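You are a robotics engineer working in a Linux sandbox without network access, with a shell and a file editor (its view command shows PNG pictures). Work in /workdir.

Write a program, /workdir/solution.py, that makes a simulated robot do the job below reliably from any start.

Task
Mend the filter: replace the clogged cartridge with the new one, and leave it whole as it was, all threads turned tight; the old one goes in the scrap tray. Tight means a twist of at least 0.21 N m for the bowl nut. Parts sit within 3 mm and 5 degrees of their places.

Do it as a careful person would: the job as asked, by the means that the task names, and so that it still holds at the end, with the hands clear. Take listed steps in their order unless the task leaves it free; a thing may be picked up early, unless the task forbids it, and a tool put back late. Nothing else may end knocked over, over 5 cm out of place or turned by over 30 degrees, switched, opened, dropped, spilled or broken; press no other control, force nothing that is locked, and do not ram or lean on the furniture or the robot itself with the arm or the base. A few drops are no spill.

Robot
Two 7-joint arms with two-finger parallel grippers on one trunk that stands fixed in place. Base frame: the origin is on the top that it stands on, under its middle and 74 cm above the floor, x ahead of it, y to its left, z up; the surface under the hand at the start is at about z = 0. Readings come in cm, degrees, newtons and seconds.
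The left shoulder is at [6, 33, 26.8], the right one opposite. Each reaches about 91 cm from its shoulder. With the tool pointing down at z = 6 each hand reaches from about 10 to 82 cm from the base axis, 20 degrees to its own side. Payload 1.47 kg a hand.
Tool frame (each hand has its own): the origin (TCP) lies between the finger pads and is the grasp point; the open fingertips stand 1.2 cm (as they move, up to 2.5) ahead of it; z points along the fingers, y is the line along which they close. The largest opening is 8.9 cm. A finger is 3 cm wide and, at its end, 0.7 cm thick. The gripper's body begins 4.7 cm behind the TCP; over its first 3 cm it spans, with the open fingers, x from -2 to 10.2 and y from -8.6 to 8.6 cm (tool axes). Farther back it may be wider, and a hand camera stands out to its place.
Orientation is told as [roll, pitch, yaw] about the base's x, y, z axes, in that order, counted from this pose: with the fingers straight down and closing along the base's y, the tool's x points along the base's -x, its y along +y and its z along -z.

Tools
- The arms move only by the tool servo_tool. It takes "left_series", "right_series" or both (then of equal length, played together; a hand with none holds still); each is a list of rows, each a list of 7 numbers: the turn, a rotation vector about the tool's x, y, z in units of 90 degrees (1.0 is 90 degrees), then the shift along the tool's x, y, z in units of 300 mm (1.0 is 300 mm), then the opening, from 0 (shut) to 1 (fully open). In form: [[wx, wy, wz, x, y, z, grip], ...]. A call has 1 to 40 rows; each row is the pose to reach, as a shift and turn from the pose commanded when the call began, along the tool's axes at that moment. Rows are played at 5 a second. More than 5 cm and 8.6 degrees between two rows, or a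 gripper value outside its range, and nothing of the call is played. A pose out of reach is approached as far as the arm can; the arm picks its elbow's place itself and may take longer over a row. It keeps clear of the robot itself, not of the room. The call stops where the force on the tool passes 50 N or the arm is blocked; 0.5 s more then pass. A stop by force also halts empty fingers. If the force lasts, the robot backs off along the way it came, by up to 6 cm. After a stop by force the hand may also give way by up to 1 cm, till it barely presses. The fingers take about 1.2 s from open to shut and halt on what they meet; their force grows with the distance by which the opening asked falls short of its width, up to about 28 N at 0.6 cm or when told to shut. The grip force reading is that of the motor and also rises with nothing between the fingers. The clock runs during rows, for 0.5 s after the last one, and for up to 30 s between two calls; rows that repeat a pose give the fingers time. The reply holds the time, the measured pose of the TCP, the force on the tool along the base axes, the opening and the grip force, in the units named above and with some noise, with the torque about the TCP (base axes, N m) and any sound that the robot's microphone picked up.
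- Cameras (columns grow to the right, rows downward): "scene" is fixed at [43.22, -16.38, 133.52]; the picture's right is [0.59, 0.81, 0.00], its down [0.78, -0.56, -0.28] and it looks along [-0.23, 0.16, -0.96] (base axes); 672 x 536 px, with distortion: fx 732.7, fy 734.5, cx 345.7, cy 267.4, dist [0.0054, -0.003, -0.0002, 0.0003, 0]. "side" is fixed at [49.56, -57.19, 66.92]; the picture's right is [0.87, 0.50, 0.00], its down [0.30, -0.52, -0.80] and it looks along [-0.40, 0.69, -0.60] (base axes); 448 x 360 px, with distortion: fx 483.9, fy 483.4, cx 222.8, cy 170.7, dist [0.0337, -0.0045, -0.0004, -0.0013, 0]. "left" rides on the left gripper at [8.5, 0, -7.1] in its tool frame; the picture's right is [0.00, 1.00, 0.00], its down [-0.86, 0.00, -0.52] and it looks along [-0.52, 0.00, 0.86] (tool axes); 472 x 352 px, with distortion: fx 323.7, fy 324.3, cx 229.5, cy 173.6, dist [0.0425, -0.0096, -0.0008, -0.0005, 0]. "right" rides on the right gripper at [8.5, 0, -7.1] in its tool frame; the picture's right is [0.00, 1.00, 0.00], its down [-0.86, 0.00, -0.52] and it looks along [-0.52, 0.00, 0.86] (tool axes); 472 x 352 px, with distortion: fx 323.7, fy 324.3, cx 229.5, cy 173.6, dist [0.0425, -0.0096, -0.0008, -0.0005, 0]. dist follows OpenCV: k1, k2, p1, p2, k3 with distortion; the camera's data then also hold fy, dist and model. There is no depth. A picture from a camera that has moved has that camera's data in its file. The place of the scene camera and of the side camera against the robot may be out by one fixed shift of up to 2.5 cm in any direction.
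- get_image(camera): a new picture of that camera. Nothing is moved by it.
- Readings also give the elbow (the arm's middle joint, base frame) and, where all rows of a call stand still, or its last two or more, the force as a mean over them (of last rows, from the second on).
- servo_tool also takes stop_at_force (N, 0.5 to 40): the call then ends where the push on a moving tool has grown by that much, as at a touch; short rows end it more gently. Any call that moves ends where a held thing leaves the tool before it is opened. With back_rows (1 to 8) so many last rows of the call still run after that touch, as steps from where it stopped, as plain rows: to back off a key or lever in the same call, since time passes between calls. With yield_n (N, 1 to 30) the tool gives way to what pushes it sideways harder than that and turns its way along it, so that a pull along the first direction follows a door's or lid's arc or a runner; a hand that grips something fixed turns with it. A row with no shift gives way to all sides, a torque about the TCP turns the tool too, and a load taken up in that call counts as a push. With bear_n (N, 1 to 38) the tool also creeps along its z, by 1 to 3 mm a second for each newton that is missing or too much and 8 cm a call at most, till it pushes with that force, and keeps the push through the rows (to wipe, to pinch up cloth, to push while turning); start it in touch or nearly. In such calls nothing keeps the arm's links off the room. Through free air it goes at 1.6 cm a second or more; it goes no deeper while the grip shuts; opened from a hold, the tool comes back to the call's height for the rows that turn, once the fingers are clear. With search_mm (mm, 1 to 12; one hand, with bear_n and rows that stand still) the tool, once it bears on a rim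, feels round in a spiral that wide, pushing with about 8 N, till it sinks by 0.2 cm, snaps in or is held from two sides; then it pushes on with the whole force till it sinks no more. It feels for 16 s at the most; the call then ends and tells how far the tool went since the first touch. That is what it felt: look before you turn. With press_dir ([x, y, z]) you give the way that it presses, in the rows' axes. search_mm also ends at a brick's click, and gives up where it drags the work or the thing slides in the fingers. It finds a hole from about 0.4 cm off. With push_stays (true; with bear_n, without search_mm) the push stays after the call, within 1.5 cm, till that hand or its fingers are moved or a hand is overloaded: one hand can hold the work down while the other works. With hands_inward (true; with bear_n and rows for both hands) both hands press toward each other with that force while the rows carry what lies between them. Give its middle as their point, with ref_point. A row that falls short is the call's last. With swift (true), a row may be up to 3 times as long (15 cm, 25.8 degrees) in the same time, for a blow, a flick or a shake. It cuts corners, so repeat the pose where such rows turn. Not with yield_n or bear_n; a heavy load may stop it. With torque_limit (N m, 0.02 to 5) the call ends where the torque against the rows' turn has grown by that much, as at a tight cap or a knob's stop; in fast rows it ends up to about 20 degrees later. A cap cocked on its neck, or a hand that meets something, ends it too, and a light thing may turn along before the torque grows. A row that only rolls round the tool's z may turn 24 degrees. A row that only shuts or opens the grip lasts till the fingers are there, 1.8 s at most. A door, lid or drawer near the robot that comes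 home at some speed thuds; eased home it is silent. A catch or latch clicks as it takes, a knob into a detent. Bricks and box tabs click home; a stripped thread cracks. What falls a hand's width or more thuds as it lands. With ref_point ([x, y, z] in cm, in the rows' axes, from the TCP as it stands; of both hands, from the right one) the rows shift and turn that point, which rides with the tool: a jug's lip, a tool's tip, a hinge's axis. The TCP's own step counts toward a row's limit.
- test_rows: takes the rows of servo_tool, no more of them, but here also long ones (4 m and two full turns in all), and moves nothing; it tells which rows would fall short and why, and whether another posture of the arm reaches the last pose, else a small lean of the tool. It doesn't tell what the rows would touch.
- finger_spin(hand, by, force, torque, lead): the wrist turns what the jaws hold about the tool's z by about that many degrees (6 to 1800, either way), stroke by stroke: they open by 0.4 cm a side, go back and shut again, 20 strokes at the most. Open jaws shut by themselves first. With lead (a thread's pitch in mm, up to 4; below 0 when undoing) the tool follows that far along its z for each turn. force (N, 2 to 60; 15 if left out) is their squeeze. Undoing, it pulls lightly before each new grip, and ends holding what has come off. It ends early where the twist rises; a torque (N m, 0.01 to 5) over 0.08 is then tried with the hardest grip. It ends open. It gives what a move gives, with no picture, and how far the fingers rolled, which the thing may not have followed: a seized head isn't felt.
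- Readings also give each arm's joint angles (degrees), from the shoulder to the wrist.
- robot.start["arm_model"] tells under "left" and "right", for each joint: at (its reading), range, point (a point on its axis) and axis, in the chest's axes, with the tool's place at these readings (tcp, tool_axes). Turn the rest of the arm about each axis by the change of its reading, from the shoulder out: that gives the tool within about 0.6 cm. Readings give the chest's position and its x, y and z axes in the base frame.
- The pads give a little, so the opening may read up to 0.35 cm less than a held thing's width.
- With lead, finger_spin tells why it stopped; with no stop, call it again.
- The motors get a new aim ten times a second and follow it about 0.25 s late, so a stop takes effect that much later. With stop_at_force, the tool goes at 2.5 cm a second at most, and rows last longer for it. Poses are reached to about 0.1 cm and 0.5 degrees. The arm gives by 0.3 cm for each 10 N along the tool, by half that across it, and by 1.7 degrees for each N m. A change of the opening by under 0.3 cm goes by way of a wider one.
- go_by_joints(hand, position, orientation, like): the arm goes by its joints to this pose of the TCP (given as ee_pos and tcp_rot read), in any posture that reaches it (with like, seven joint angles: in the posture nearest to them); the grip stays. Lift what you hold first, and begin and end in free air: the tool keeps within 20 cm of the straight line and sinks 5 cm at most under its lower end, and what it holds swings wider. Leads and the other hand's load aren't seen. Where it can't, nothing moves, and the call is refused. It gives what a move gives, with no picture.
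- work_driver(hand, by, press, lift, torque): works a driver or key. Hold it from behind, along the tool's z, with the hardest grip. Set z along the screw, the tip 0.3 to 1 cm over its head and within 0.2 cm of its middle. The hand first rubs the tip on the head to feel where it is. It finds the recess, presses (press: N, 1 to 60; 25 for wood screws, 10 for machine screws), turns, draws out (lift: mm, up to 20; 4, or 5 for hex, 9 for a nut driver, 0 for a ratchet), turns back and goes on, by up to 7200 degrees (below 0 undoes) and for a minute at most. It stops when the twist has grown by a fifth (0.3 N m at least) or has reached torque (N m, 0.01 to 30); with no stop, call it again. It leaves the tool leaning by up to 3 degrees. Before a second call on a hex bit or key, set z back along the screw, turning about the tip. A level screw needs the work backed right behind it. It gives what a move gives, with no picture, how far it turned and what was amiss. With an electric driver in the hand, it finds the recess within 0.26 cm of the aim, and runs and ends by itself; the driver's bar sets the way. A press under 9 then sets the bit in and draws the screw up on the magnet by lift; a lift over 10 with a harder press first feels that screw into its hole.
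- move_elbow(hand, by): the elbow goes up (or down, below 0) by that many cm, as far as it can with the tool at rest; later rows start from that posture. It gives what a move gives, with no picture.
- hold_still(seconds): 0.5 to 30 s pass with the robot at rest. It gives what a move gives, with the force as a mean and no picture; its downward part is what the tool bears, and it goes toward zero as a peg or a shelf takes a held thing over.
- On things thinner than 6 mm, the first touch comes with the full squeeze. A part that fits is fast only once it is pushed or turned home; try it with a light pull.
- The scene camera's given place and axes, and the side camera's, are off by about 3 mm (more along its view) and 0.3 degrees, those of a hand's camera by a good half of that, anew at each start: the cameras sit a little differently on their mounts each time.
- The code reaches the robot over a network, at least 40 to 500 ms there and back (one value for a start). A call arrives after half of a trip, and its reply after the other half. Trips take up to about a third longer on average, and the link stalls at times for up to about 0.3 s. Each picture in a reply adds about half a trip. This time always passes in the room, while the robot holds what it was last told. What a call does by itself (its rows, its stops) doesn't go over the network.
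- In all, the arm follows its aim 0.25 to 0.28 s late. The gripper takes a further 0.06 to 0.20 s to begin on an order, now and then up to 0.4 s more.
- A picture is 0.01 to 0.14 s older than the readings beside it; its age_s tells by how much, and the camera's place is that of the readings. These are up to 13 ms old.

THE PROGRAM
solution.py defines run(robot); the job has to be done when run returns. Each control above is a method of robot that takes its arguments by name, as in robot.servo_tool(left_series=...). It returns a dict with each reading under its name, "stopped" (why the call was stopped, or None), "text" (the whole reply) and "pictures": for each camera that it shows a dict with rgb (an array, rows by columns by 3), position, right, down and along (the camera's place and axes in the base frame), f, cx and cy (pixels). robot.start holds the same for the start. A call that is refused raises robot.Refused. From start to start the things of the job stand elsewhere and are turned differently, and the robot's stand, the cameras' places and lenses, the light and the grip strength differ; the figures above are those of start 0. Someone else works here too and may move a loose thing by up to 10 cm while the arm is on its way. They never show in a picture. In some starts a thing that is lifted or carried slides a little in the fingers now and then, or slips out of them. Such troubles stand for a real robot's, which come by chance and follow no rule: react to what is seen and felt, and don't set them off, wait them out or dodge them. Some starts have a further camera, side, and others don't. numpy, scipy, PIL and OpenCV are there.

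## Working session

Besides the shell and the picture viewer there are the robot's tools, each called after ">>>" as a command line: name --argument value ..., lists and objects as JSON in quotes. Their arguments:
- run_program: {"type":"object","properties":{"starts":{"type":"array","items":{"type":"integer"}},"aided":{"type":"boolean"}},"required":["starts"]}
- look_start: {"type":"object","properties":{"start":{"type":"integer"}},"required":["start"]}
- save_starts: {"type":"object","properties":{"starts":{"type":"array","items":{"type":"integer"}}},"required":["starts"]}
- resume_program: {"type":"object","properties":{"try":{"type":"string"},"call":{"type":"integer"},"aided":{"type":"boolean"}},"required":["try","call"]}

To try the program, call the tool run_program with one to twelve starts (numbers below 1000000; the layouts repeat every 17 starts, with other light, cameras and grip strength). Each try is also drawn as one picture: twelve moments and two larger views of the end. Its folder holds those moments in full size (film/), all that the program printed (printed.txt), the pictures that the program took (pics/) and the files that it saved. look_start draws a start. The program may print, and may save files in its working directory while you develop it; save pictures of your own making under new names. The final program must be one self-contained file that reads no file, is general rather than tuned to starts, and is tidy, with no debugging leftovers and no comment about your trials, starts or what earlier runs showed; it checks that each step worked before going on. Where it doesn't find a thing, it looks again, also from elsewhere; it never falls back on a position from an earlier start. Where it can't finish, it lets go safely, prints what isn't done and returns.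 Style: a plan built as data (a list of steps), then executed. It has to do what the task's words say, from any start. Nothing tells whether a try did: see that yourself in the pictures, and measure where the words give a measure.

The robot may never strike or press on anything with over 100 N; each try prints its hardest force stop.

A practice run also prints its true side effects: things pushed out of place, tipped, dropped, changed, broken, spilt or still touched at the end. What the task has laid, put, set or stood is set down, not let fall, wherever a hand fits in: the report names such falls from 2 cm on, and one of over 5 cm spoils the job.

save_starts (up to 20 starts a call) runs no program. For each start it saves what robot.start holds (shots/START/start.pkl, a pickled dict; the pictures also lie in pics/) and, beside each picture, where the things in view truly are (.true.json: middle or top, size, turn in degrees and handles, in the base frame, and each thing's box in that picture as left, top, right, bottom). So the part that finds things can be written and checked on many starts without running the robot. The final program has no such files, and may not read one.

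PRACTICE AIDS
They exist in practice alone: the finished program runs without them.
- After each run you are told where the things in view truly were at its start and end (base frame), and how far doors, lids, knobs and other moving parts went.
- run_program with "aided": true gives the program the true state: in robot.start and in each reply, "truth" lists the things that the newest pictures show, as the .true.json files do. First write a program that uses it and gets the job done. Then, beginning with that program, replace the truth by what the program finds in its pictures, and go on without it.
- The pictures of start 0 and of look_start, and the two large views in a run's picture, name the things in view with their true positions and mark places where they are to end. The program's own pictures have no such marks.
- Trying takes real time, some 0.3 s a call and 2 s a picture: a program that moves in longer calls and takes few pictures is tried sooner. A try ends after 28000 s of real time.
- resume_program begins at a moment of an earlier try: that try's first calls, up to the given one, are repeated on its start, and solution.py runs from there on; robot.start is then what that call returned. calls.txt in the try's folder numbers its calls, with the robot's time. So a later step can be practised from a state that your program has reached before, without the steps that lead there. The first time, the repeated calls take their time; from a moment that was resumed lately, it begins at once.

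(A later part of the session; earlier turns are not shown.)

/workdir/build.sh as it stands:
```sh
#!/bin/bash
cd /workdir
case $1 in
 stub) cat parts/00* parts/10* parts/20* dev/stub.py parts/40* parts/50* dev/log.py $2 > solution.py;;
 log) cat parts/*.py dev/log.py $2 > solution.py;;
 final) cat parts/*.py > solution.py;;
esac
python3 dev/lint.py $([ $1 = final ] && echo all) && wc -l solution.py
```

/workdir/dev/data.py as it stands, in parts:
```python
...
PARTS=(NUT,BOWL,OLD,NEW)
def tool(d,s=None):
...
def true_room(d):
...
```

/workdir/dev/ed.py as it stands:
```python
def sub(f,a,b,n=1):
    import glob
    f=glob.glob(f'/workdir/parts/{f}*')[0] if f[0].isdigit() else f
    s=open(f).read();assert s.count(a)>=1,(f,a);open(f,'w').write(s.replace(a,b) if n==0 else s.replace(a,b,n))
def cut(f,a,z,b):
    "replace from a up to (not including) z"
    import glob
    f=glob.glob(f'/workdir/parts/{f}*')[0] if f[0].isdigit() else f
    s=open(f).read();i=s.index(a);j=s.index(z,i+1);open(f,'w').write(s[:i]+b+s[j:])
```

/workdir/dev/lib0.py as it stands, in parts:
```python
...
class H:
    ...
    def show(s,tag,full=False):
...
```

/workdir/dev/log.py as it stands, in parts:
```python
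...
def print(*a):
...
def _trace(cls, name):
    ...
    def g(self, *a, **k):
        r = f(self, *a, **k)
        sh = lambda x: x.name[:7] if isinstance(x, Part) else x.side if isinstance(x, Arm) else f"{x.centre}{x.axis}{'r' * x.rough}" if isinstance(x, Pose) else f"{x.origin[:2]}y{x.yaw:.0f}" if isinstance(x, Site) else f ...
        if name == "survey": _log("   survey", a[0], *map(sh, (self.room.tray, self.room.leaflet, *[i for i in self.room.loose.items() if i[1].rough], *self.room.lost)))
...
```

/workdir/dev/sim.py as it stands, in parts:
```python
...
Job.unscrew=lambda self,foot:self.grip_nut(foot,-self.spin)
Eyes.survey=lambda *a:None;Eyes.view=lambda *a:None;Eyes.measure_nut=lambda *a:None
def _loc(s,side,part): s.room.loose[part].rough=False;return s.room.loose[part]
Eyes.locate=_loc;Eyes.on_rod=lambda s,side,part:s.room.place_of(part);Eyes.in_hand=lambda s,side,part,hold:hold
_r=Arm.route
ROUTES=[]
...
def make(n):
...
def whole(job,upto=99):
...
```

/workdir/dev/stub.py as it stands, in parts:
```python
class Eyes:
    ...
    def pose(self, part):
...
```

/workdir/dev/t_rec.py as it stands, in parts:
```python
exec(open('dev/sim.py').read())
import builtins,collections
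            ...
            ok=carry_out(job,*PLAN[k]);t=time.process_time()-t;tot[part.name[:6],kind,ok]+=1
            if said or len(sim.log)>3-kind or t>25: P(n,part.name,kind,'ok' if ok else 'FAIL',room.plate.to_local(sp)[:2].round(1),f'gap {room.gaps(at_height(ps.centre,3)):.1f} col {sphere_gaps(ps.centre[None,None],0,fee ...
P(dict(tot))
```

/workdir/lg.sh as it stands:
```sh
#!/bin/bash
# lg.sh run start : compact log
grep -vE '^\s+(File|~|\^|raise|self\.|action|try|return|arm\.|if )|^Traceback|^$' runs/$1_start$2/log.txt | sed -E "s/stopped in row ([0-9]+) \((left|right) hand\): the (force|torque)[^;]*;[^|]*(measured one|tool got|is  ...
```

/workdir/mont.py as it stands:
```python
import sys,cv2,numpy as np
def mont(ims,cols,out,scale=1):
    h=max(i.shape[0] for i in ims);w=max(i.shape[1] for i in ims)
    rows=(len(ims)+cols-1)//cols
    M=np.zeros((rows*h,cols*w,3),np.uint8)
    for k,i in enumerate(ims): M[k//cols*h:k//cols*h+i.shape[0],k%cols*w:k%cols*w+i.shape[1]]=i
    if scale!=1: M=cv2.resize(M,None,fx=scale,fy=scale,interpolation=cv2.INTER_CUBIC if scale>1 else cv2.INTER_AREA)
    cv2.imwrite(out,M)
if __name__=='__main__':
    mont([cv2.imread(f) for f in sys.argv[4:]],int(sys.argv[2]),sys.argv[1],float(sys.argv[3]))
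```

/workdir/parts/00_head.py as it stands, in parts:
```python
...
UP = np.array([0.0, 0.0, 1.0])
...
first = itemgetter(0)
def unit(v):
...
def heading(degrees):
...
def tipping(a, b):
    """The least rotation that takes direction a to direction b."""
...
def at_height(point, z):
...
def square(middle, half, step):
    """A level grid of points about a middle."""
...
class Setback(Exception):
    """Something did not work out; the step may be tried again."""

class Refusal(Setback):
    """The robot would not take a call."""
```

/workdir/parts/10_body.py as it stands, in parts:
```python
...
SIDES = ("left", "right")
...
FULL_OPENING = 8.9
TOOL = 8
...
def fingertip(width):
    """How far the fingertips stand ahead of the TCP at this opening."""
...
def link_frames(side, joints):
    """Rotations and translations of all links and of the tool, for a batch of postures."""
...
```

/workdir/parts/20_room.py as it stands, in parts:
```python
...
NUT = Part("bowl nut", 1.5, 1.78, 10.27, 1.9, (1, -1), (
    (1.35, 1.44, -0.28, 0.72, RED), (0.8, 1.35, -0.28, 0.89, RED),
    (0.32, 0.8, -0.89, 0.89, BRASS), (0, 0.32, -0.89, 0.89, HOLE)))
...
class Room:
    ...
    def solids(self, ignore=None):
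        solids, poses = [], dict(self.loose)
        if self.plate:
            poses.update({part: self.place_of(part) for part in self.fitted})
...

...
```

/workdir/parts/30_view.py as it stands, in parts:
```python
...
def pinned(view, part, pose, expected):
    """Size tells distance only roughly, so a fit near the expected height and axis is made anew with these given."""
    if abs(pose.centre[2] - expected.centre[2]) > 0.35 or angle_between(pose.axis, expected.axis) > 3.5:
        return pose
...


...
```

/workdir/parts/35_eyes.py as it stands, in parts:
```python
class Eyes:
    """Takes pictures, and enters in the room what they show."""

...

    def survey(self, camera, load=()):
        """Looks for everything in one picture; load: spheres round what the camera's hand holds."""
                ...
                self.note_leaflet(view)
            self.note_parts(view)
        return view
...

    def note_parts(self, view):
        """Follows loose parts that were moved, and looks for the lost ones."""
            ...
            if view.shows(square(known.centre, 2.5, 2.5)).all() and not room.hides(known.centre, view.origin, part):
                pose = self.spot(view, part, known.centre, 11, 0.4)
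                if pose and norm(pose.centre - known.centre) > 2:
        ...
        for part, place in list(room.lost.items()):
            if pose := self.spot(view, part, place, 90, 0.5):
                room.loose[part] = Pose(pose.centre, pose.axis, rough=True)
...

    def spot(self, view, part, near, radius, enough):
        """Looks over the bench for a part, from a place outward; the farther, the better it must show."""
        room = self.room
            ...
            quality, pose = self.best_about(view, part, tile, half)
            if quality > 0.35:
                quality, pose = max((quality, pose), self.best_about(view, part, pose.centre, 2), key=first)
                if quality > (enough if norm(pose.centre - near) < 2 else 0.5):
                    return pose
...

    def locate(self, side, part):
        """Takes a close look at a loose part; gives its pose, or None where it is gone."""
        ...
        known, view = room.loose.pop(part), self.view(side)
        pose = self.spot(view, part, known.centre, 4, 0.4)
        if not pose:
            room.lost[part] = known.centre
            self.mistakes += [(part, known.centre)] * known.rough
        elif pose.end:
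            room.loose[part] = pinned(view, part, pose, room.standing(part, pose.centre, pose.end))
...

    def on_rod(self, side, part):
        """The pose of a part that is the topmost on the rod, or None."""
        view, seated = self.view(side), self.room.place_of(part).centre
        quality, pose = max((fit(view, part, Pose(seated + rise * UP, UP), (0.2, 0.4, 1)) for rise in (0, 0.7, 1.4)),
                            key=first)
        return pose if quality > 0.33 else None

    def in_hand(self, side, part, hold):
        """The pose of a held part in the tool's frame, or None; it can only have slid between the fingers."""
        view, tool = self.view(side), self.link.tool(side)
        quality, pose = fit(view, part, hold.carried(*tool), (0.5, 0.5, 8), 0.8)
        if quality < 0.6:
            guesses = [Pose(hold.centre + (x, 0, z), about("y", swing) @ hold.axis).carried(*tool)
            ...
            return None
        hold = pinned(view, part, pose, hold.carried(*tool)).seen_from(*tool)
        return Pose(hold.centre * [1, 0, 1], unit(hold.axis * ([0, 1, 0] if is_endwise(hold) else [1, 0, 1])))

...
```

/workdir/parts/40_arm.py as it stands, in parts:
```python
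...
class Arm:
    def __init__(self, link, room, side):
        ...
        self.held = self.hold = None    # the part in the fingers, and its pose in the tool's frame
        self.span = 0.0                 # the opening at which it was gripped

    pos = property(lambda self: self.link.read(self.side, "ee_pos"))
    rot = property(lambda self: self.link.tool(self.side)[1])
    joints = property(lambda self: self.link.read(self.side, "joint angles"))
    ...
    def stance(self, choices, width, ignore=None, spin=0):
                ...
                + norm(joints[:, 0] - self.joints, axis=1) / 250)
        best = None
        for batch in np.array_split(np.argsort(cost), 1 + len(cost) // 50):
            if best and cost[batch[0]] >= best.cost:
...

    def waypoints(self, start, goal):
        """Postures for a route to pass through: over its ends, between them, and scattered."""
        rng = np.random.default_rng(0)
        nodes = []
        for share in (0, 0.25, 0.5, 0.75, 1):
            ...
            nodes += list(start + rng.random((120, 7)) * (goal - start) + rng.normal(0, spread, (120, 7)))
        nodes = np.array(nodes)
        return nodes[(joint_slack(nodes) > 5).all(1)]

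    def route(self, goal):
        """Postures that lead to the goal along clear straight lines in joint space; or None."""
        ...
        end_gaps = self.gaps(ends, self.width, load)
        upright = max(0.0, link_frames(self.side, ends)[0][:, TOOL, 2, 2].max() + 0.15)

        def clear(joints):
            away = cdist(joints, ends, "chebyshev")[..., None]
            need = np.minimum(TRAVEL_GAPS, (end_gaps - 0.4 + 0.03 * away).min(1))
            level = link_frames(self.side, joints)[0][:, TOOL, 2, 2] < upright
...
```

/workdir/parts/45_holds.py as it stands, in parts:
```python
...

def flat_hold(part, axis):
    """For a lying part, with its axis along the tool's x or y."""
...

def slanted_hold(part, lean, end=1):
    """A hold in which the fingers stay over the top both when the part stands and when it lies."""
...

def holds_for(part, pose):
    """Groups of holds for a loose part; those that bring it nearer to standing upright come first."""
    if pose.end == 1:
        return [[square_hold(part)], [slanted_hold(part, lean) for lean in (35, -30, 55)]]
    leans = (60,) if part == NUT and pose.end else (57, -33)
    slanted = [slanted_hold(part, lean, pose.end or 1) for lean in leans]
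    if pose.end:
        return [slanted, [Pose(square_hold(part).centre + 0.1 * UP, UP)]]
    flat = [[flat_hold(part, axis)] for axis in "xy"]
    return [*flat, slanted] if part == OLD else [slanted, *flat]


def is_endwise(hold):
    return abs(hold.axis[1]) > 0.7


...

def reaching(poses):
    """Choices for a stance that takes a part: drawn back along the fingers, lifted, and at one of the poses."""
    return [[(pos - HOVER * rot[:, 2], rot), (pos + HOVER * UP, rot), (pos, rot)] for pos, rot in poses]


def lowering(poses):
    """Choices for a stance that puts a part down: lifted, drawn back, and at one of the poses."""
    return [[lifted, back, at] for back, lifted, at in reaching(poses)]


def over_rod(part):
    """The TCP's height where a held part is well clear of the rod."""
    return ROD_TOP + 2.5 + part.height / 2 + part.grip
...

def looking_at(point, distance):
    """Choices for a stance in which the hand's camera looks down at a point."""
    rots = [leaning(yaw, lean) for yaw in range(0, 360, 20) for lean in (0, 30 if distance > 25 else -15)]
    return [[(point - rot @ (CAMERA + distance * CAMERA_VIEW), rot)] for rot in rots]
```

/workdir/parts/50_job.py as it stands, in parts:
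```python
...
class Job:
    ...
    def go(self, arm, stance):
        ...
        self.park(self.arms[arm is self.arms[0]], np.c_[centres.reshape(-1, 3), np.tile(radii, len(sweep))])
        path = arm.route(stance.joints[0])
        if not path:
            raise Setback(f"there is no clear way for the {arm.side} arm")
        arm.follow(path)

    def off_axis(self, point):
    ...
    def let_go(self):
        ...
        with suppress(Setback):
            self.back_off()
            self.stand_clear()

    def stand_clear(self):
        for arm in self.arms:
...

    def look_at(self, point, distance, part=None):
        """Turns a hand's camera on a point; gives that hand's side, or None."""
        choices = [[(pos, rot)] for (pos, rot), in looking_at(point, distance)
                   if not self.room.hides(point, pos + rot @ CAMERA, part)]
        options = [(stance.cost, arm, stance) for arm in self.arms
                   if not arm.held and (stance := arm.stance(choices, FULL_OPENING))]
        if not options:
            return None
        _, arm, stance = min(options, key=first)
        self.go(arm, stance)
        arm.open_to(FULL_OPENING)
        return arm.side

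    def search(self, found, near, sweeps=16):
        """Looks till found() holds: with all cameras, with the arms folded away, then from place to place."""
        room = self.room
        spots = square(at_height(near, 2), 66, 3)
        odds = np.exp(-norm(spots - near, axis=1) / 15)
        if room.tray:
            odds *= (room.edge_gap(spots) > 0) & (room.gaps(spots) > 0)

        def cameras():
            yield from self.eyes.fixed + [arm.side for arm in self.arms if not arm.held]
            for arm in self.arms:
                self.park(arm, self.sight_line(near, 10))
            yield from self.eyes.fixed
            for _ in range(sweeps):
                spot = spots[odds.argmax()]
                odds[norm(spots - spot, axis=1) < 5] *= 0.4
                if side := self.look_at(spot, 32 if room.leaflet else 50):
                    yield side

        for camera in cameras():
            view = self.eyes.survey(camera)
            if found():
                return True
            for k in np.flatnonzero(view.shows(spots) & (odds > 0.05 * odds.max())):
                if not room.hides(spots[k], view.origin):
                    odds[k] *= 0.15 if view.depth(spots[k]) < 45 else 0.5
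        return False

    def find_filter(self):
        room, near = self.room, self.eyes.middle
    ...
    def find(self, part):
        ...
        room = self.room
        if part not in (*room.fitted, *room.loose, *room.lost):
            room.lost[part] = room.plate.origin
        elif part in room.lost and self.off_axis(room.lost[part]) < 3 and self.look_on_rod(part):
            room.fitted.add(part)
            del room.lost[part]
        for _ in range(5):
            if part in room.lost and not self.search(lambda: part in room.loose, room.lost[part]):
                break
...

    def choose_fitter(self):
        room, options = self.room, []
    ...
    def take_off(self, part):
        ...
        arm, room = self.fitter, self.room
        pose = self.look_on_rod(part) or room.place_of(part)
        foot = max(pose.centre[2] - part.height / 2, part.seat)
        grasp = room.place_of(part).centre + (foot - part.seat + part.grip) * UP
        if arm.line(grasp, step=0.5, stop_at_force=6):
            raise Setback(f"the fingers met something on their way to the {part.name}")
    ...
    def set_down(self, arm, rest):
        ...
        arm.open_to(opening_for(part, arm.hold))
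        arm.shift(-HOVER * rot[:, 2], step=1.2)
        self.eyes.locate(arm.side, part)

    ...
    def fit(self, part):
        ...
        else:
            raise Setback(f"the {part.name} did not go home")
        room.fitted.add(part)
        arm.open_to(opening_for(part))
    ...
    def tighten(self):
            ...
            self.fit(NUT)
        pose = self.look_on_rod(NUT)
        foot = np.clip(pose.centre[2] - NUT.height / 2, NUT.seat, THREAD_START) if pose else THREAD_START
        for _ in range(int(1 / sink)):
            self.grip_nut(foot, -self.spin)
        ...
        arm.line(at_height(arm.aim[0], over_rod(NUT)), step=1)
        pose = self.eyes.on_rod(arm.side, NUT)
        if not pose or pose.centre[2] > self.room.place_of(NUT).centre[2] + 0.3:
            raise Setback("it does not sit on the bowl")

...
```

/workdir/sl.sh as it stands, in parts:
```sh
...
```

View /workdir/v/a.png

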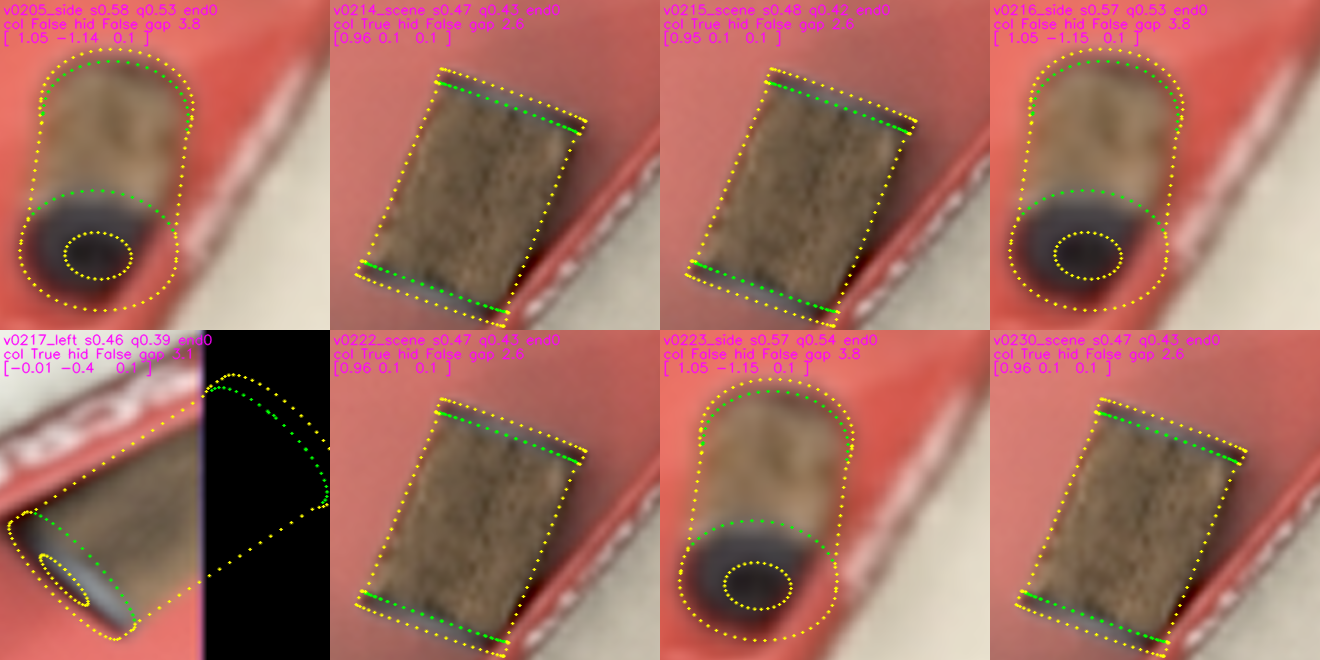

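```bash
cd /workdir && python3 - <<'E'
exec(open('dev/ed.py').read())
sub('35','def survey(self, camera, load=()):','def survey(self, camera, load=(), enough=CLEARLY):')
sub('35','self.note_parts(view)','self.note_parts(view, enough)')
sub('35','def note_parts(self, view):','def note_parts(self, view, enough):')
sub('35','self.spot(view, part, known.centre, 11, 0.4)','self.spot(view, part, known.centre, 11)')
sub('35','self.spot(view, part, place, 90, 0.5)','self.spot(view, part, place, 90, enough)')
sub('35','self.spot(view, part, known.centre, 4, 0.4)','self.spot(view, part, known.centre, 4)')
sub('35','def spot(self, view, part, near, radius, enough):','def spot(self, view, part, near, radius, enough=CLEARLY):')
sub('35','from a place outward; the farther, the better it must show.','from a place outward; at that place a faint fit will do.')
sub('35','if quality > (enough if norm(pose.centre - near) < 2 else 0.5):','if quality > (FAINTLY if norm(pose.centre - near) < 2 else enough):')
sub('35','if quality > 0.35:','if quality > FAINTLY - 0.03:')
sub('35','class Eyes:','''# ---------------------------------------------------------------- looking

CLEARLY, FAINTLY = 0.5, 0.38    # shares of a part's edges that agree with a picture


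class Eyes:''')
cut('50','    def look_at(','    def find_filter','''    def look_at(self, point, distance, part=None):
        """Turns a hand's camera on a point; gives that hand's side, or None."""
        choices = [[(pos, rot)] for pos, rot in looking_at(point, distance)
                   if not self.room.hides(point, pos + rot @ CAMERA, part)]
        options = [(stance.cost, arm, stance) for arm in self.arms
                   if not arm.held and (stance := arm.stance(choices, FULL_OPENING)) and stance.cost < 15]
        for _, arm, stance in sorted(options, key=first):
            with suppress(NoWay):
                self.go(arm, stance)
                arm.open_to(FULL_OPENING)
                return arm.side
        return None

    def search(self, found, near, sweeps=20):
        """Looks till found() holds: with all cameras, with the arms folded away, then from place to place."""
        room = self.room
        spots = square(at_height(near, 2), 66, 3)
        odds = np.exp(-norm(spots - near, axis=1) / 15)
        if room.tray:
            odds *= (room.edge_gap(spots) > 0) & (room.gaps(spots) > 0)

        def looks():
            yield from product(self.eyes.fixed + [arm.side for arm in self.arms if not arm.held], [CLEARLY])
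            for arm in self.arms:
                self.park(arm, self.sight_line(near, 10))
            for enough, camera in product((CLEARLY, FAINTLY), self.eyes.fixed):
                yield camera, enough
            for _ in range(sweeps):
                spot = spots[odds.argmax()]
                odds[norm(spots - spot, axis=1) < 7] *= 0.3
                if side := self.look_at(spot, 32 if room.leaflet else 50):
                    yield side, CLEARLY

        for camera, enough in looks():
            view = self.eyes.survey(camera, enough=enough)
            if found():
                return True
            for k in np.flatnonzero(view.shows(spots[:, None] + square(0, 3, 3)).all(1) & (odds > 0.05 * odds.max())):
                if not room.hides(spots[k], view.origin):
                    odds[k] *= 0.15 if view.depth(spots[k]) < 45 else 0.85
        return False

''')
cut('50','''        for _ in range(5):
            if part in room.lost and not''','    def choose_fitter','''        for _ in range(10):
            if part in room.lost and not self.search(lambda: part in room.loose, near):
                break
            if part in room.fitted or not room.loose[part].rough:
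                return
            if side := self.look_at(room.loose[part].centre, 19, part):
                self.eyes.locate(side, part)
            else:
                self.eyes.dismiss(part, room.loose.pop(part))
        raise Setback(f"the {part.name} was not found")

''')
cut('50','''        if part not in (*room.fitted''','''            room.fitted.add(part)
            del''','''        near = room.loose[part].centre if part in room.loose else room.lost.get(part, room.plate.origin)
        if part not in (*room.fitted, *room.loose, *room.lost):
            room.lost[part] = near
        elif part in room.lost and self.fitter and self.off_axis(near) < 3 and self.look_on_rod(part):
''')
sub('35','''            room.lost[part] = known.centre
            self.mistakes += [(part, known.centre)] * known.rough
''','''            self.dismiss(part, known)
''')
sub('35','''    def locate(self''','''    def dismiss(self, part, pose):
        """Notes that a part is not where it was thought to be."""
        self.room.lost[part] = pose.centre
        if pose.rough:
            self.mistakes.append((part, pose.centre))

    def locate(self''')
sub('00','''class Refusal(Setback):''','''class NoWay(Setback):
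    """No route was found for an arm."""


class Refusal(Setback):''')
sub('50','raise Setback(f"there is no clear way','raise NoWay(f"there is no clear way')
cut('45','def looking_at','\n\n\n','''def looking_at(point, distance):
    """Poses of the tool in which its camera looks down at a point."""
    rots = [leaning(yaw, lean) for yaw in range(0, 360, 20) for lean in (0, 30 if distance > 25 else -15)]
    return [(point - rot @ (CAMERA + distance * CAMERA_VIEW), rot) for rot in rots]''')
sub('dev/sim.py','Eyes.survey=lambda *a:None','Eyes.survey=lambda *a,**k:None')
E
cat > /tmp/t.py <<'E'
exec(open('dev/sim.py').read())
job=make(1);whole(job,8);room=job.room
room.loose[NUT]=room.standing(NUT,np.array([37.5,4,0]),-1)
c,arm,hold,st=job.best_grasp(NUT,room.loose[NUT],[job.fitter]);print(c,arm.side,hold,st.joints.round(),arm.gaps(st.joints,5.1),arm.joints,sep='\n')
try: job.go(arm,st)
except Setback as e: print(e)
print(ROUTES[-1][:4],arm.gaps(st.joints,8.9))
E
python3 /tmp/t.py
```

```text
3.6129580281173266
left
Pose(centre=array([-0.85,  0.  ,  2.3 ]), axis=array([-0.87, -0.  ,  0.5 ]), rough=False)
[[ 96.  46. -29.  99. -24.  82. 140.]
 [ 94.  35. -30. 110. -31.  79. 140.]
 [ 97.  47. -34. 109. -24.  71. 140.]]
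[[ 8.67  7.68  5.86  4.08]
 [ 6.03 10.64  5.96  7.58]
 [ 9.18  6.3   0.65  0.58]]
[122.44  -2.35 -92.55 127.45  -2.96  52.49  41.69]
(0.16047229199999968, 3, np.float64(2.9742743725296563), np.float64(0.0)) [[ 8.67  7.68  7.31  4.58]
 [ 6.03 10.64  7.13  8.08]
 [ 9.18  6.3   2.64  1.08]]
```

```bash
cd /workdir && cat >> dev/sim.py <<'E'
def restore(f,n):
    job=make(n);d=load(f);sim=job.link.robot;tr=true_room(d);room=job.room;room.loose,room.fitted=tr.loose,tr.fitted
    for k in SIDES: sim.q[k]=np.array(d['reading'][k+'_joint angles'],float);sim.w[k]=d['reading'][k+'_grip_width']
    job.link.call('hold_still',seconds=1)
    for a in job.arms: a.aim=a.pos,a.rot;a.opening=a.width
    for p in room.loose:
        if d['truth'][p.name]['tilt']>170: room.loose[p].axis=-UP
    return job
E
./sl.sh 024 120 | tail -22 | cut -c1-150 | head -9; cat > /tmp/t.py <<'E'
exec(open('dev/sim.py').read())
job=restore(sorted(glob.glob('runs/024_start120/v*pkl'))[-1],1);room=job.room
c,arm,hold,st=job.best_grasp(NUT,room.loose[NUT],job.arms[:1]);print(c,arm.side,hold,st.joints.round(),arm.gaps(st.joints,5.1),arm.joints,arm.gaps(arm.joints,5.1),sep='\n')
arm.open_to(5.1)
try: job.go(arm,st)
except Setback as e: print(e)
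print(ROUTES[-1][:4])
E
python3 /tmp/t.py
```

```text
461 hold_ l [36.56,2.45,13.28] [0.2,60.0,-119.8] w3.0/27.6 {'seconds': 2} bowl n[37.4,3.9,11.4] y27 t180
 survey scene [67.06 10.17]y180 [ 55.26 -14.95]y190
Trying to set the bowl nut on its thread: there is no clear way for the left arm.
463 hold_ l [36.56,2.45,13.29] [0.2,60.0,-119.8] w3.0/28.2 {'seconds': 2}
 survey scene [67.06 10.17]y180 [ 55.26 -14.95]y190
Trying to set the bowl nut on its thread: there is no clear way for the left arm.
465 hold_ l [36.56,2.45,13.28] [0.2,60.0,-119.8] w2.94/27.5 {'seconds': 2}
 survey scene [67.06 10.17]y180 [ 55.26 -14.95]y190
Trying to set the bowl nut on its thread: there is no clear way for the left arm.Traceback (most recent call last):
  File "/tmp/t.py", line 3, in <module>
    c,arm,hold,st=job.best_grasp(NUT,room.loose[NUT],job.arms[:1]);print(c,arm.side,hold,st.joints.round(),arm.gaps(st.joints,5.1),arm.joints,arm.gaps(arm.joints,5.1),sep='\n')
                                     ~~~~~~~~~~^^^^^
KeyError: Part(name='bowl nut', radius=1.5, height=1.78, seat=10.27, grip=1.9, ends=(1, -1), bodies=((1.35, 1.44, -0.28, 0.72, 2), (0.8, 1.35, -0.28, 0.89, 2), (0.32, 0.8, -0.89, 0.89, 3), (0, 0.32, -0.89, 0.89, 1)))
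```

```bash
cd /workdir && ./sl.sh 024 120 | grep -E '^(44[0-9]|45[0-6]) | in_hand| locate' | tail -13 | cut -c1-170; cat > /tmp/t.py <<'E'
exec(open('dev/sim.py').read())
job=restore(sorted(glob.glob('runs/024_start120/v*pkl'))[-1],1);room=job.room;arm=job.arms[0]
arm.held=NUT;arm.hold=slanted_hold(NUT,60,-1);arm.span=3;job.link.robot.f['left']=28
go=job.go
def g(a,st): print(st.cost,st.joints.round(),st.poses[-1][0],arm.gaps(st.joints,3,arm.load()),arm.joints,arm.gaps(arm.joints,3,arm.load()),sep='\n');go(a,st)
job.go=g
try: job.lay_by(arm,[arm])
except Setback as e: print(e)
print(ROUTES[-1][:4])
E
python3 /tmp/t.py
```

```text
445 go_by l [6.18,-10.97,15.0] [-1.2,-10.6,-174.3] w5.07/0.0 q[98,1,-12,130,14,51,82] dq 12 
446 go_by l [20.21,-7.51,13.91] [-15.4,20.6,-149.4] w5.07/0.0 q[105,17,-29,113,-7,73,112] 
447 go_by l [33.64,-2.7,21.29] [16.7,58.3,-100.5] w5.07/0.1 q[106,33,-40,96,-26,95,140] 
448 go_by l [33.6,-2.73,12.28] [8.7,60.0,-109.8] w5.07/0.0 q[102,41,-36,99,-23,87,140] 
449 servo l [33.66,-2.72,6.41] [0.3,60.2,-119.5] w5.07/0.2 
 locate left bowl nu -> [37.42 3.83 0.89][ 0. 0. -1.]
451 servo l [35.21,0.12,4.33] [0.3,60.2,-119.5] w5.07/0.0 sf5 
 locate left bowl nu -> [37.4 3.85 0.89][ 0. 0. -1.]
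453 servo l [36.64,2.49,2.8] [0.4,60.1,-119.4] w5.07/0.0 sf5 
454 servo l [36.64,2.41,2.77] [0.4,60.2,-119.5] w3.0/27.7 
455 servo l [36.66,2.49,9.74] [0.2,60.0,-119.7] w3.0/28.1 sf15 bowl n[37.5,4.0,7.9] y27 t180
456 img left bowl n[37.5,4.0,7.8] y27 t180
 in_hand left bowl nu -> [-1.06 -0. 2.65][-0.86 0. 0.52]
0.6388555256542605
[[ 47.  46.  -6.  71.  10.  93.  10.]
 [ 46.  57.  -7.  53.  11. 100.  10.]
 [ 46.  51.  -3.  73.   9.  85.  10.]]
[42.63 -5.94  3.07]
[[ 4.05 10.71  5.41  6.85]
 [ 7.26  8.28  2.98  5.91]
 [ 7.14  7.44  2.14 -0.15]]
[106.8  36.1 -45.  110.3 -24.9  79.2 132.8]
[[ 0.86 11.97  6.14  9.71]]
the bowl nut slipped out of the fingers
(1.1004774679999998, 3, np.float64(45.84381224849917), np.float64(11.98836767946829))
```

```bash
cd /workdir; cat > /tmp/t.py <<'E'
exec(open('dev/sim.py').read())
job=restore('runs/024_start120/v0456_left.pkl',1);room=job.room;arm=job.arms[0]
arm.held=NUT;arm.hold=Pose(np.array([-1.06,0,2.65]),unit(np.array([-.86,0,.52])));arm.span=3;arm.opening=0;job.link.robot.f['left']=28
go=job.go
def g(a,st): print(st.cost,st.joints.round(),st.poses[-1][0],arm.gaps(st.joints,3,arm.load()),arm.joints,arm.gaps(arm.joints,3,arm.load()),job.arms[1].joints,job.arms[1].pos,sep='\n');go(a,st)
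job.go=g
try: job.lay_by(arm,[arm])
except Setback as e: print(e)
print([r[:5] for r in ROUTES])
E
python3 /tmp/t.py; python3 - <<'E'
import glob,re,numpy as np
for f in sorted(glob.glob('/workdir/runs/02[23]_*/log.txt')):
    for l in open(f):
        m=re.match(r'\s+in_hand (\w+) (.*) -> \[(.*)\]\[(.*)\]',l)
        if m:
            c=np.array(m[3].split(),float);a=np.array(m[4].split(),float);g={'bowl nu':1.9,'filter ':3.1}.get(m[2],2.75)
            if abs(c[0])>.25 or abs(c[2]-g)>.2 or abs(a[0])>.02: print(f[14:26],l.strip())
        elif 'in_hand' in l: print(f[14:26],l.strip())
E
```

```text
0.671553042736653
[[ 47.  48.  -6.  67.  11.  96.  10.]
 [ 46.  61.  -8.  46.  12. 104.  10.]
 [ 46.  53.  -3.  69.   9.  88.  10.]]
[42.97 -6.14  3.22]
[[ 4.54 10.33  5.11  6.85]
 [ 8.32  7.8   2.58  5.84]
 [ 7.76  7.06  1.84 -0.15]]
[105.1  40.4 -43.3 110.4 -22.9  75.5 134.1]
[[ 1.59 10.55  5.68  5.85]]
[ 58.7 -15.    1.   90.    0.2 105.   18.3]
[24.1  -1.69 48.11]
[(0.010028295999999992, 2, np.float64(0.02667842373908158), np.float64(0.0), 'right'), (1.915232488, 3, np.float64(48.85010843530336), np.float64(16.004637164176955), 'left')]
022_start105 in_hand left bowl nu -> [-0.31  0.    2.12][ 0.04  0.   -1.  ]
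022_start105 in_hand left bowl nu -> [-0.19  0.    2.13][ 0.04  0.   -1.  ]
022_start109 in_hand left clogged -> [ 0.2  -0.    2.41][ 0.01  0.   -1.  ]
022_start109 in_hand left clogged -> [ 0.11 -0.    2.41][ 0.01  0.   -1.  ]
022_start110 in_hand left bowl nu -> [ 0.4 -0.   2. ][-0.  0. -1.]
022_start113 in_hand left new car -> [-0.61  0.    1.41][-0.54 -0.   -0.84]
022_start113 in_hand left new car -> [-0.79 -0.    1.52][-0.54  0.   -0.84]
023_start114 in_hand left clogged -> [ 0.4  -0.    3.05][-0.07 -0.   -1.  ]
023_start115 in_hand left clogged -> [-0.06 -0.    2.97][ 0. -0. -1.]
023_start115 in_hand left clogged -> [-0.15 -0.    2.97][ 0.  0. -1.]
```

```bash
cd /workdir && cat > dev/slides.py <<'E'
exec(open('dev/data.py').read())
import re
for run in sorted(sum([glob.glob(f'runs/{r}_*') for r in sys.argv[1:]],[])):
    L=open(run+'/log.txt').read().split('\n');out=[]
    for i,l in enumerate(L):
        m=re.match(r'\s+in_hand (\w+) (.*) -> (?:\[(.*)\]\[(.*)\])?',l)
        if not m: continue
        n=int(L[i-1].split()[0]);d=pickle.load(open(f'{run}/v{n:04d}_{m[1]}.pkl','rb'));part=next(p for p in PARTS if p.name[:7]==m[2]);t=d['truth'][part.name]
        p,R=tool(d);c=(np.array(t['centre'])-p)@R;est=np.array(m[3].split(),float) if m[3] else np.full(3,9.)
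        if norm(est-c)>.3 or (t['tilt']<25 and R[2,2]<-.95 and norm(c-part.grip*UP)>.3): out.append(f'  {n} {m[2]} true {c[[0,2]]} t{t["tilt"]} est {est[[0,2]]} {m[4]}')
    if out: print(run[5:]);print('\n'.join(out))
E
python3 dev/slides.py 022 023 024
```

```text
022_start105
  122 bowl nu true [0.01 1.89] t0 est [-0.31  2.12]  0.04  0.   -1.  
022_start109
  191 clogged true [-0.05  2.83] t0 est [0.2  2.41]  0.01  0.   -1.  
  195 clogged true [-0.14  2.77] t0 est [0.11 2.41]  0.01  0.   -1.  
022_start110
  133 bowl nu true [0.06 2.35] t1 est [0.4 2. ] -0.  0. -1.
023_start114
  255 clogged true [0.51 2.92] t5 est [0.4  3.05] -0.07 -0.   -1.  
023_start116
  246 new car true [-0.3   2.83] t0 est [-0.02  2.79]  0. -0. -1.
024_start120
  155 bowl nu true [-0.04  1.66] t1 est [-0.25  1.88] -0. -0. -1.
  322 filter  true [0.07 3.78] t1 est [-0.04  3.78] -0.  0. -1.
  456 bowl nu true [-0.82  2.47] t180 est [-1.06  2.65] -0.86  0.    0.52
```

```bash
cd /workdir && python3 - <<'E'
exec(open('dev/ed.py').read())
sub('30','> 0.35 or angle_between','> 0.5 or angle_between')
sub('35','''        quality, pose = fit(view, part, hold.carried(*tool), (0.5, 0.5, 8), 0.8)
''','''        expected = hold.carried(*tool)
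        quality, pose = fit(view, part, expected, (0.5, 0.5, 8), 0.8)
''')
sub('35','''        hold = pinned(view, part, pose, hold.carried(*tool)).seen_from(*tool)
''','''        unmoved = pinned(view, part, pose, expected)
        hold = (unmoved if norm(unmoved.centre - expected.centre) < 0.25 else pose).seen_from(*tool)
''')
sub('50','''        pose = self.look_on_rod(part) or room.place_of(part)
        foot = max(pose.centre[2] - part.height / 2, part.seat)
        grasp = room.place_of(part).centre + (foot - part.seat + part.grip) * UP
''','''        foot = self.look_on_rod(part) or part.seat
        grasp = at_height(room.plate.origin, foot + part.height / 2 + part.grip)
''')
cut('35','    def on_rod','    def in_hand','''    def on_rod(self, side, part):
        """The height of the foot of a part that is the topmost on the rod, or None where it does not show there."""
        view, seated = self.view(side), self.room.place_of(part).centre
        quality, pose = max((fit(view, part, Pose(seated + rise * UP, UP), (0.03, 0.5, 0.5)) for rise in (0, 0.7, 1.4)),
                            key=first)
        return max(pose.centre[2] - part.height / 2, part.seat) if quality > 0.33 else None

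''')
sub('50','''        pose = self.look_on_rod(NUT)
        foot = np.clip(pose.centre[2] - NUT.height / 2, NUT.seat, THREAD_START) if pose else THREAD_START
''','''        foot = min(self.look_on_rod(NUT) or THREAD_START, THREAD_START)
''')
sub('50','''        pose = self.eyes.on_rod(arm.side, NUT)
        if not pose or pose.centre[2] > self.room.place_of(NUT).centre[2] + 0.3:
''','''        if (self.eyes.on_rod(arm.side, NUT) or ROD_TOP) > NUT.seat + 0.3:
''')
sub('50','''        else:
            raise Setback(f"the {part.name} did not go home")''','''        else:
            self.back_off()
            self.lay_by(arm, [arm])
            raise Setback(f"the {part.name} did not go home")''')
sub('dev/sim.py','s,side,part:s.room.place_of(part)','s,side,part:part.seat')
sub('dev/log.py','f"{x:.1f}"','f"{x:.2f}"')
# holds
cut('45','def flat_hold','def slanted_hold','''def flat_hold(part):
    return Pose((fingertip(2 * part.radius) - 1) * UP, heading(0))


def endwise_hold(part):
    return Pose((fingertip(part.height) - 0.6) * UP, heading(90))


''')
cut('45','def holds_for','def is_endwise','''def holds_for(part, pose):
    """Groups of holds for a loose part; those that bring it nearer to standing upright come first."""
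    def slanted(end, *leans):
        return [slanted_hold(part, lean, end) for lean in leans]

    if pose.end == 1:
        return [[square_hold(part)], slanted(1, 35, -30, 55)]
    if pose.end == -1:
        turning = slanted(-1, 60) if part == NUT else slanted(-1, 57, -33)
        return [turning, [square_hold(part, -1), *slanted(-1, 35, -25)]]
    moving = [[flat_hold(part)], slanted(-1, 57, -33) + [endwise_hold(part)]]
    return moving if part == OLD else [slanted(1, 57, -33), *moving]


''')
cut('45','''    poses = []
    for yaw in range(0, 360, step):''','def reaching','''    rots = []
    for yaw in range(0, 360, step):
        leaned = leaning(yaw, np.array([0, 25, -25, 45]) if is_endwise(hold) else LEANS)
        cosines = (leaned @ hold.axis @ pose.axis).round(3)
        rots += [*leaned[cosines >= max(cosines.max(), heading(12)[0])][:4 if is_endwise(hold) else 1]]
    rots = [tipping(rot @ hold.axis, pose.axis) @ rot for rot in rots]
    return [(pose.centre - rot @ hold.centre, rot) for rot in rots]


''')
cut('45','def reaching','def over_rod','''def reaching(poses):
    """Choices for a stance that takes a part: drawn back and raised, lifted, and at one of the poses."""
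    return [[(at_height(pos - HOVER * rot[:, 2], pos[2] + HOVER), rot), (pos + HOVER * UP, rot), (pos, rot)]
            for pos, rot in poses]


def lowering(poses):
    """Choices for a stance that puts a part down: lifted, drawn back and raised, and at one of the poses."""
    return [[lifted, back, at] for back, lifted, at in reaching(poses)]


''')
sub('50','''        arm.shift(-HOVER * rot[:, 2], step=1.2)
''','''        arm.shift(-3 * rot[:, 2], step=0.6)
        arm.line(at_height(pos - HOVER * rot[:, 2], pos[2] + HOVER), step=1.2)
''')
# routes
sub('40','''    def waypoints(self, start, goal):
        """Postures for a route to pass through: over its ends, between them, and scattered."""
        rng = np.random.default_rng(0)
        nodes = []''','''    def waypoints(self, start, goal):
        """Postures for a route to pass through: over its ends, between them, and scattered."""
        rng, nodes = self.random, []''')
sub('40','''        self.span = 0.0                 # the opening at which it was gripped
''','''        self.span = 0.0                 # the opening at which it was gripped
        self.dead_ends = []             # postures that it could not get to
        self.random = np.random.default_rng(0)
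''')
sub('40','''        best = None
        for batch''','''        for dead_end in self.dead_ends:
            cost += 5 * (np.abs(joints[:, 0] - dead_end).max(1) < 30)
        best = None
        for batch''')
sub('40','''        nodes = np.array(nodes)
''','''        nodes = np.vstack(nodes + [end + rng.normal(0, 14, (40, 7)) for end in (start, goal)])
''')
sub('40','def route(self, goal):','def route(self, goal, care=1.0):')
sub('40','''        upright = max(0.0, link_frames(self.side, ends)[0][:, TOOL, 2, 2].max() + 0.15)
''','''        upright = max(2 * (1 - care), link_frames(self.side, ends)[0][:, TOOL, 2, 2].max() + 0.15)
''')
sub('40','need = np.minimum(TRAVEL_GAPS, (end_gaps - 0.4 + 0.03 * away).min(1))','need = np.minimum(care * TRAVEL_GAPS, (end_gaps - 0.4 + 0.03 * care * away).min(1))')
sub('50','''        path = arm.route(stance.joints[0])
        if not path:
            raise NoWay(f"there is no clear way for the {arm.side} arm")
        arm.follow(path)
''','''        path = arm.route(stance.joints[0]) or arm.route(stance.joints[0], care=0.7)
        if not path:
            arm.dead_ends.append(stance.joints[0])
            raise NoWay(f"there is no clear way for the {arm.side} arm")
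        arm.follow(path)
''')
E
./build.sh final; sed -i 's/room.gaps(at_height(ps.centre,3)):.1f/room.gaps(at_height(ps.centre,3),part):.1f/' dev/t_rec.py
export OMP_NUM_THREADS=1; timeout 550 python3 dev/t_rec.py 2 0 1 2 3 4 5 > /tmp/a.txt 2>&1 & timeout 550 python3 dev/t_rec.py 2 7 9 11 12 14 > /tmp/b.txt 2>&1; wait; cat /tmp/a.txt /tmp/b.txt
```

```text
unused ['beads'] ['run']
long []
1753 solution.py
0 bowl nut 0 FAIL [ 3.9 -3.8] gap 2.1 col 16.4  cpu 4 {'the bowl nut is out of reach.'}
3 new cartridge 0 FAIL [ 6.8 -4.3] gap 2.6 col 2.9  cpu 5 {'the new cartridge is out of reach.'}
3 filter bowl 0 FAIL [-2.2 -7.6] gap 3.7 col 5.6  cpu 4 {'the filter bowl is out of reach.'}
3 bowl nut 0 FAIL [-4.   3.9] gap 2.2 col 14.3  cpu 4 {'the bowl nut is out of reach.'}
4 new cartridge 0 FAIL [ 5.9 -4.3] gap 2.6 col 7.8  cpu 5 {'the new cartridge is out of reach.'}
5 filter bowl -1 ok [  7.8 -13.1] gap 7.3 col 26.1 l:147 l:57 l:0 cpu 29 set()
{('new ca', 0, True): 10, ('filter', 0, True): 11, ('filter', -1, True): 12, ('bowl n', 0, True): 10, ('bowl n', 0, False): 2, ('bowl n', -1, True): 12, ('new ca', 0, False): 2, ('filter', 0, False): 1}
11 bowl nut -1 FAIL [ 4.  -2.9] gap 1.5 col 8.8  cpu 14 {'the bowl nut is out of reach.'}
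12 new cartridge 0 ok [11.5  3. ] gap 3.3 col 11.2 l:57 l:0 cpu 189 set()
12 filter bowl -1 ok [-5.  13.3] gap 3.8 col 16.2 l:147 l:57 l:0 cpu 39 set()
12 bowl nut -1 ok [ 2.3 10.8] gap 6.4 col 15.8 r:120 l:57 l:0 cpu 35 set()
12 bowl nut -1 ok [-3.6 12.6] gap 4.5 col 16.3 l:120 l:57 l:0 cpu 31 set()
```

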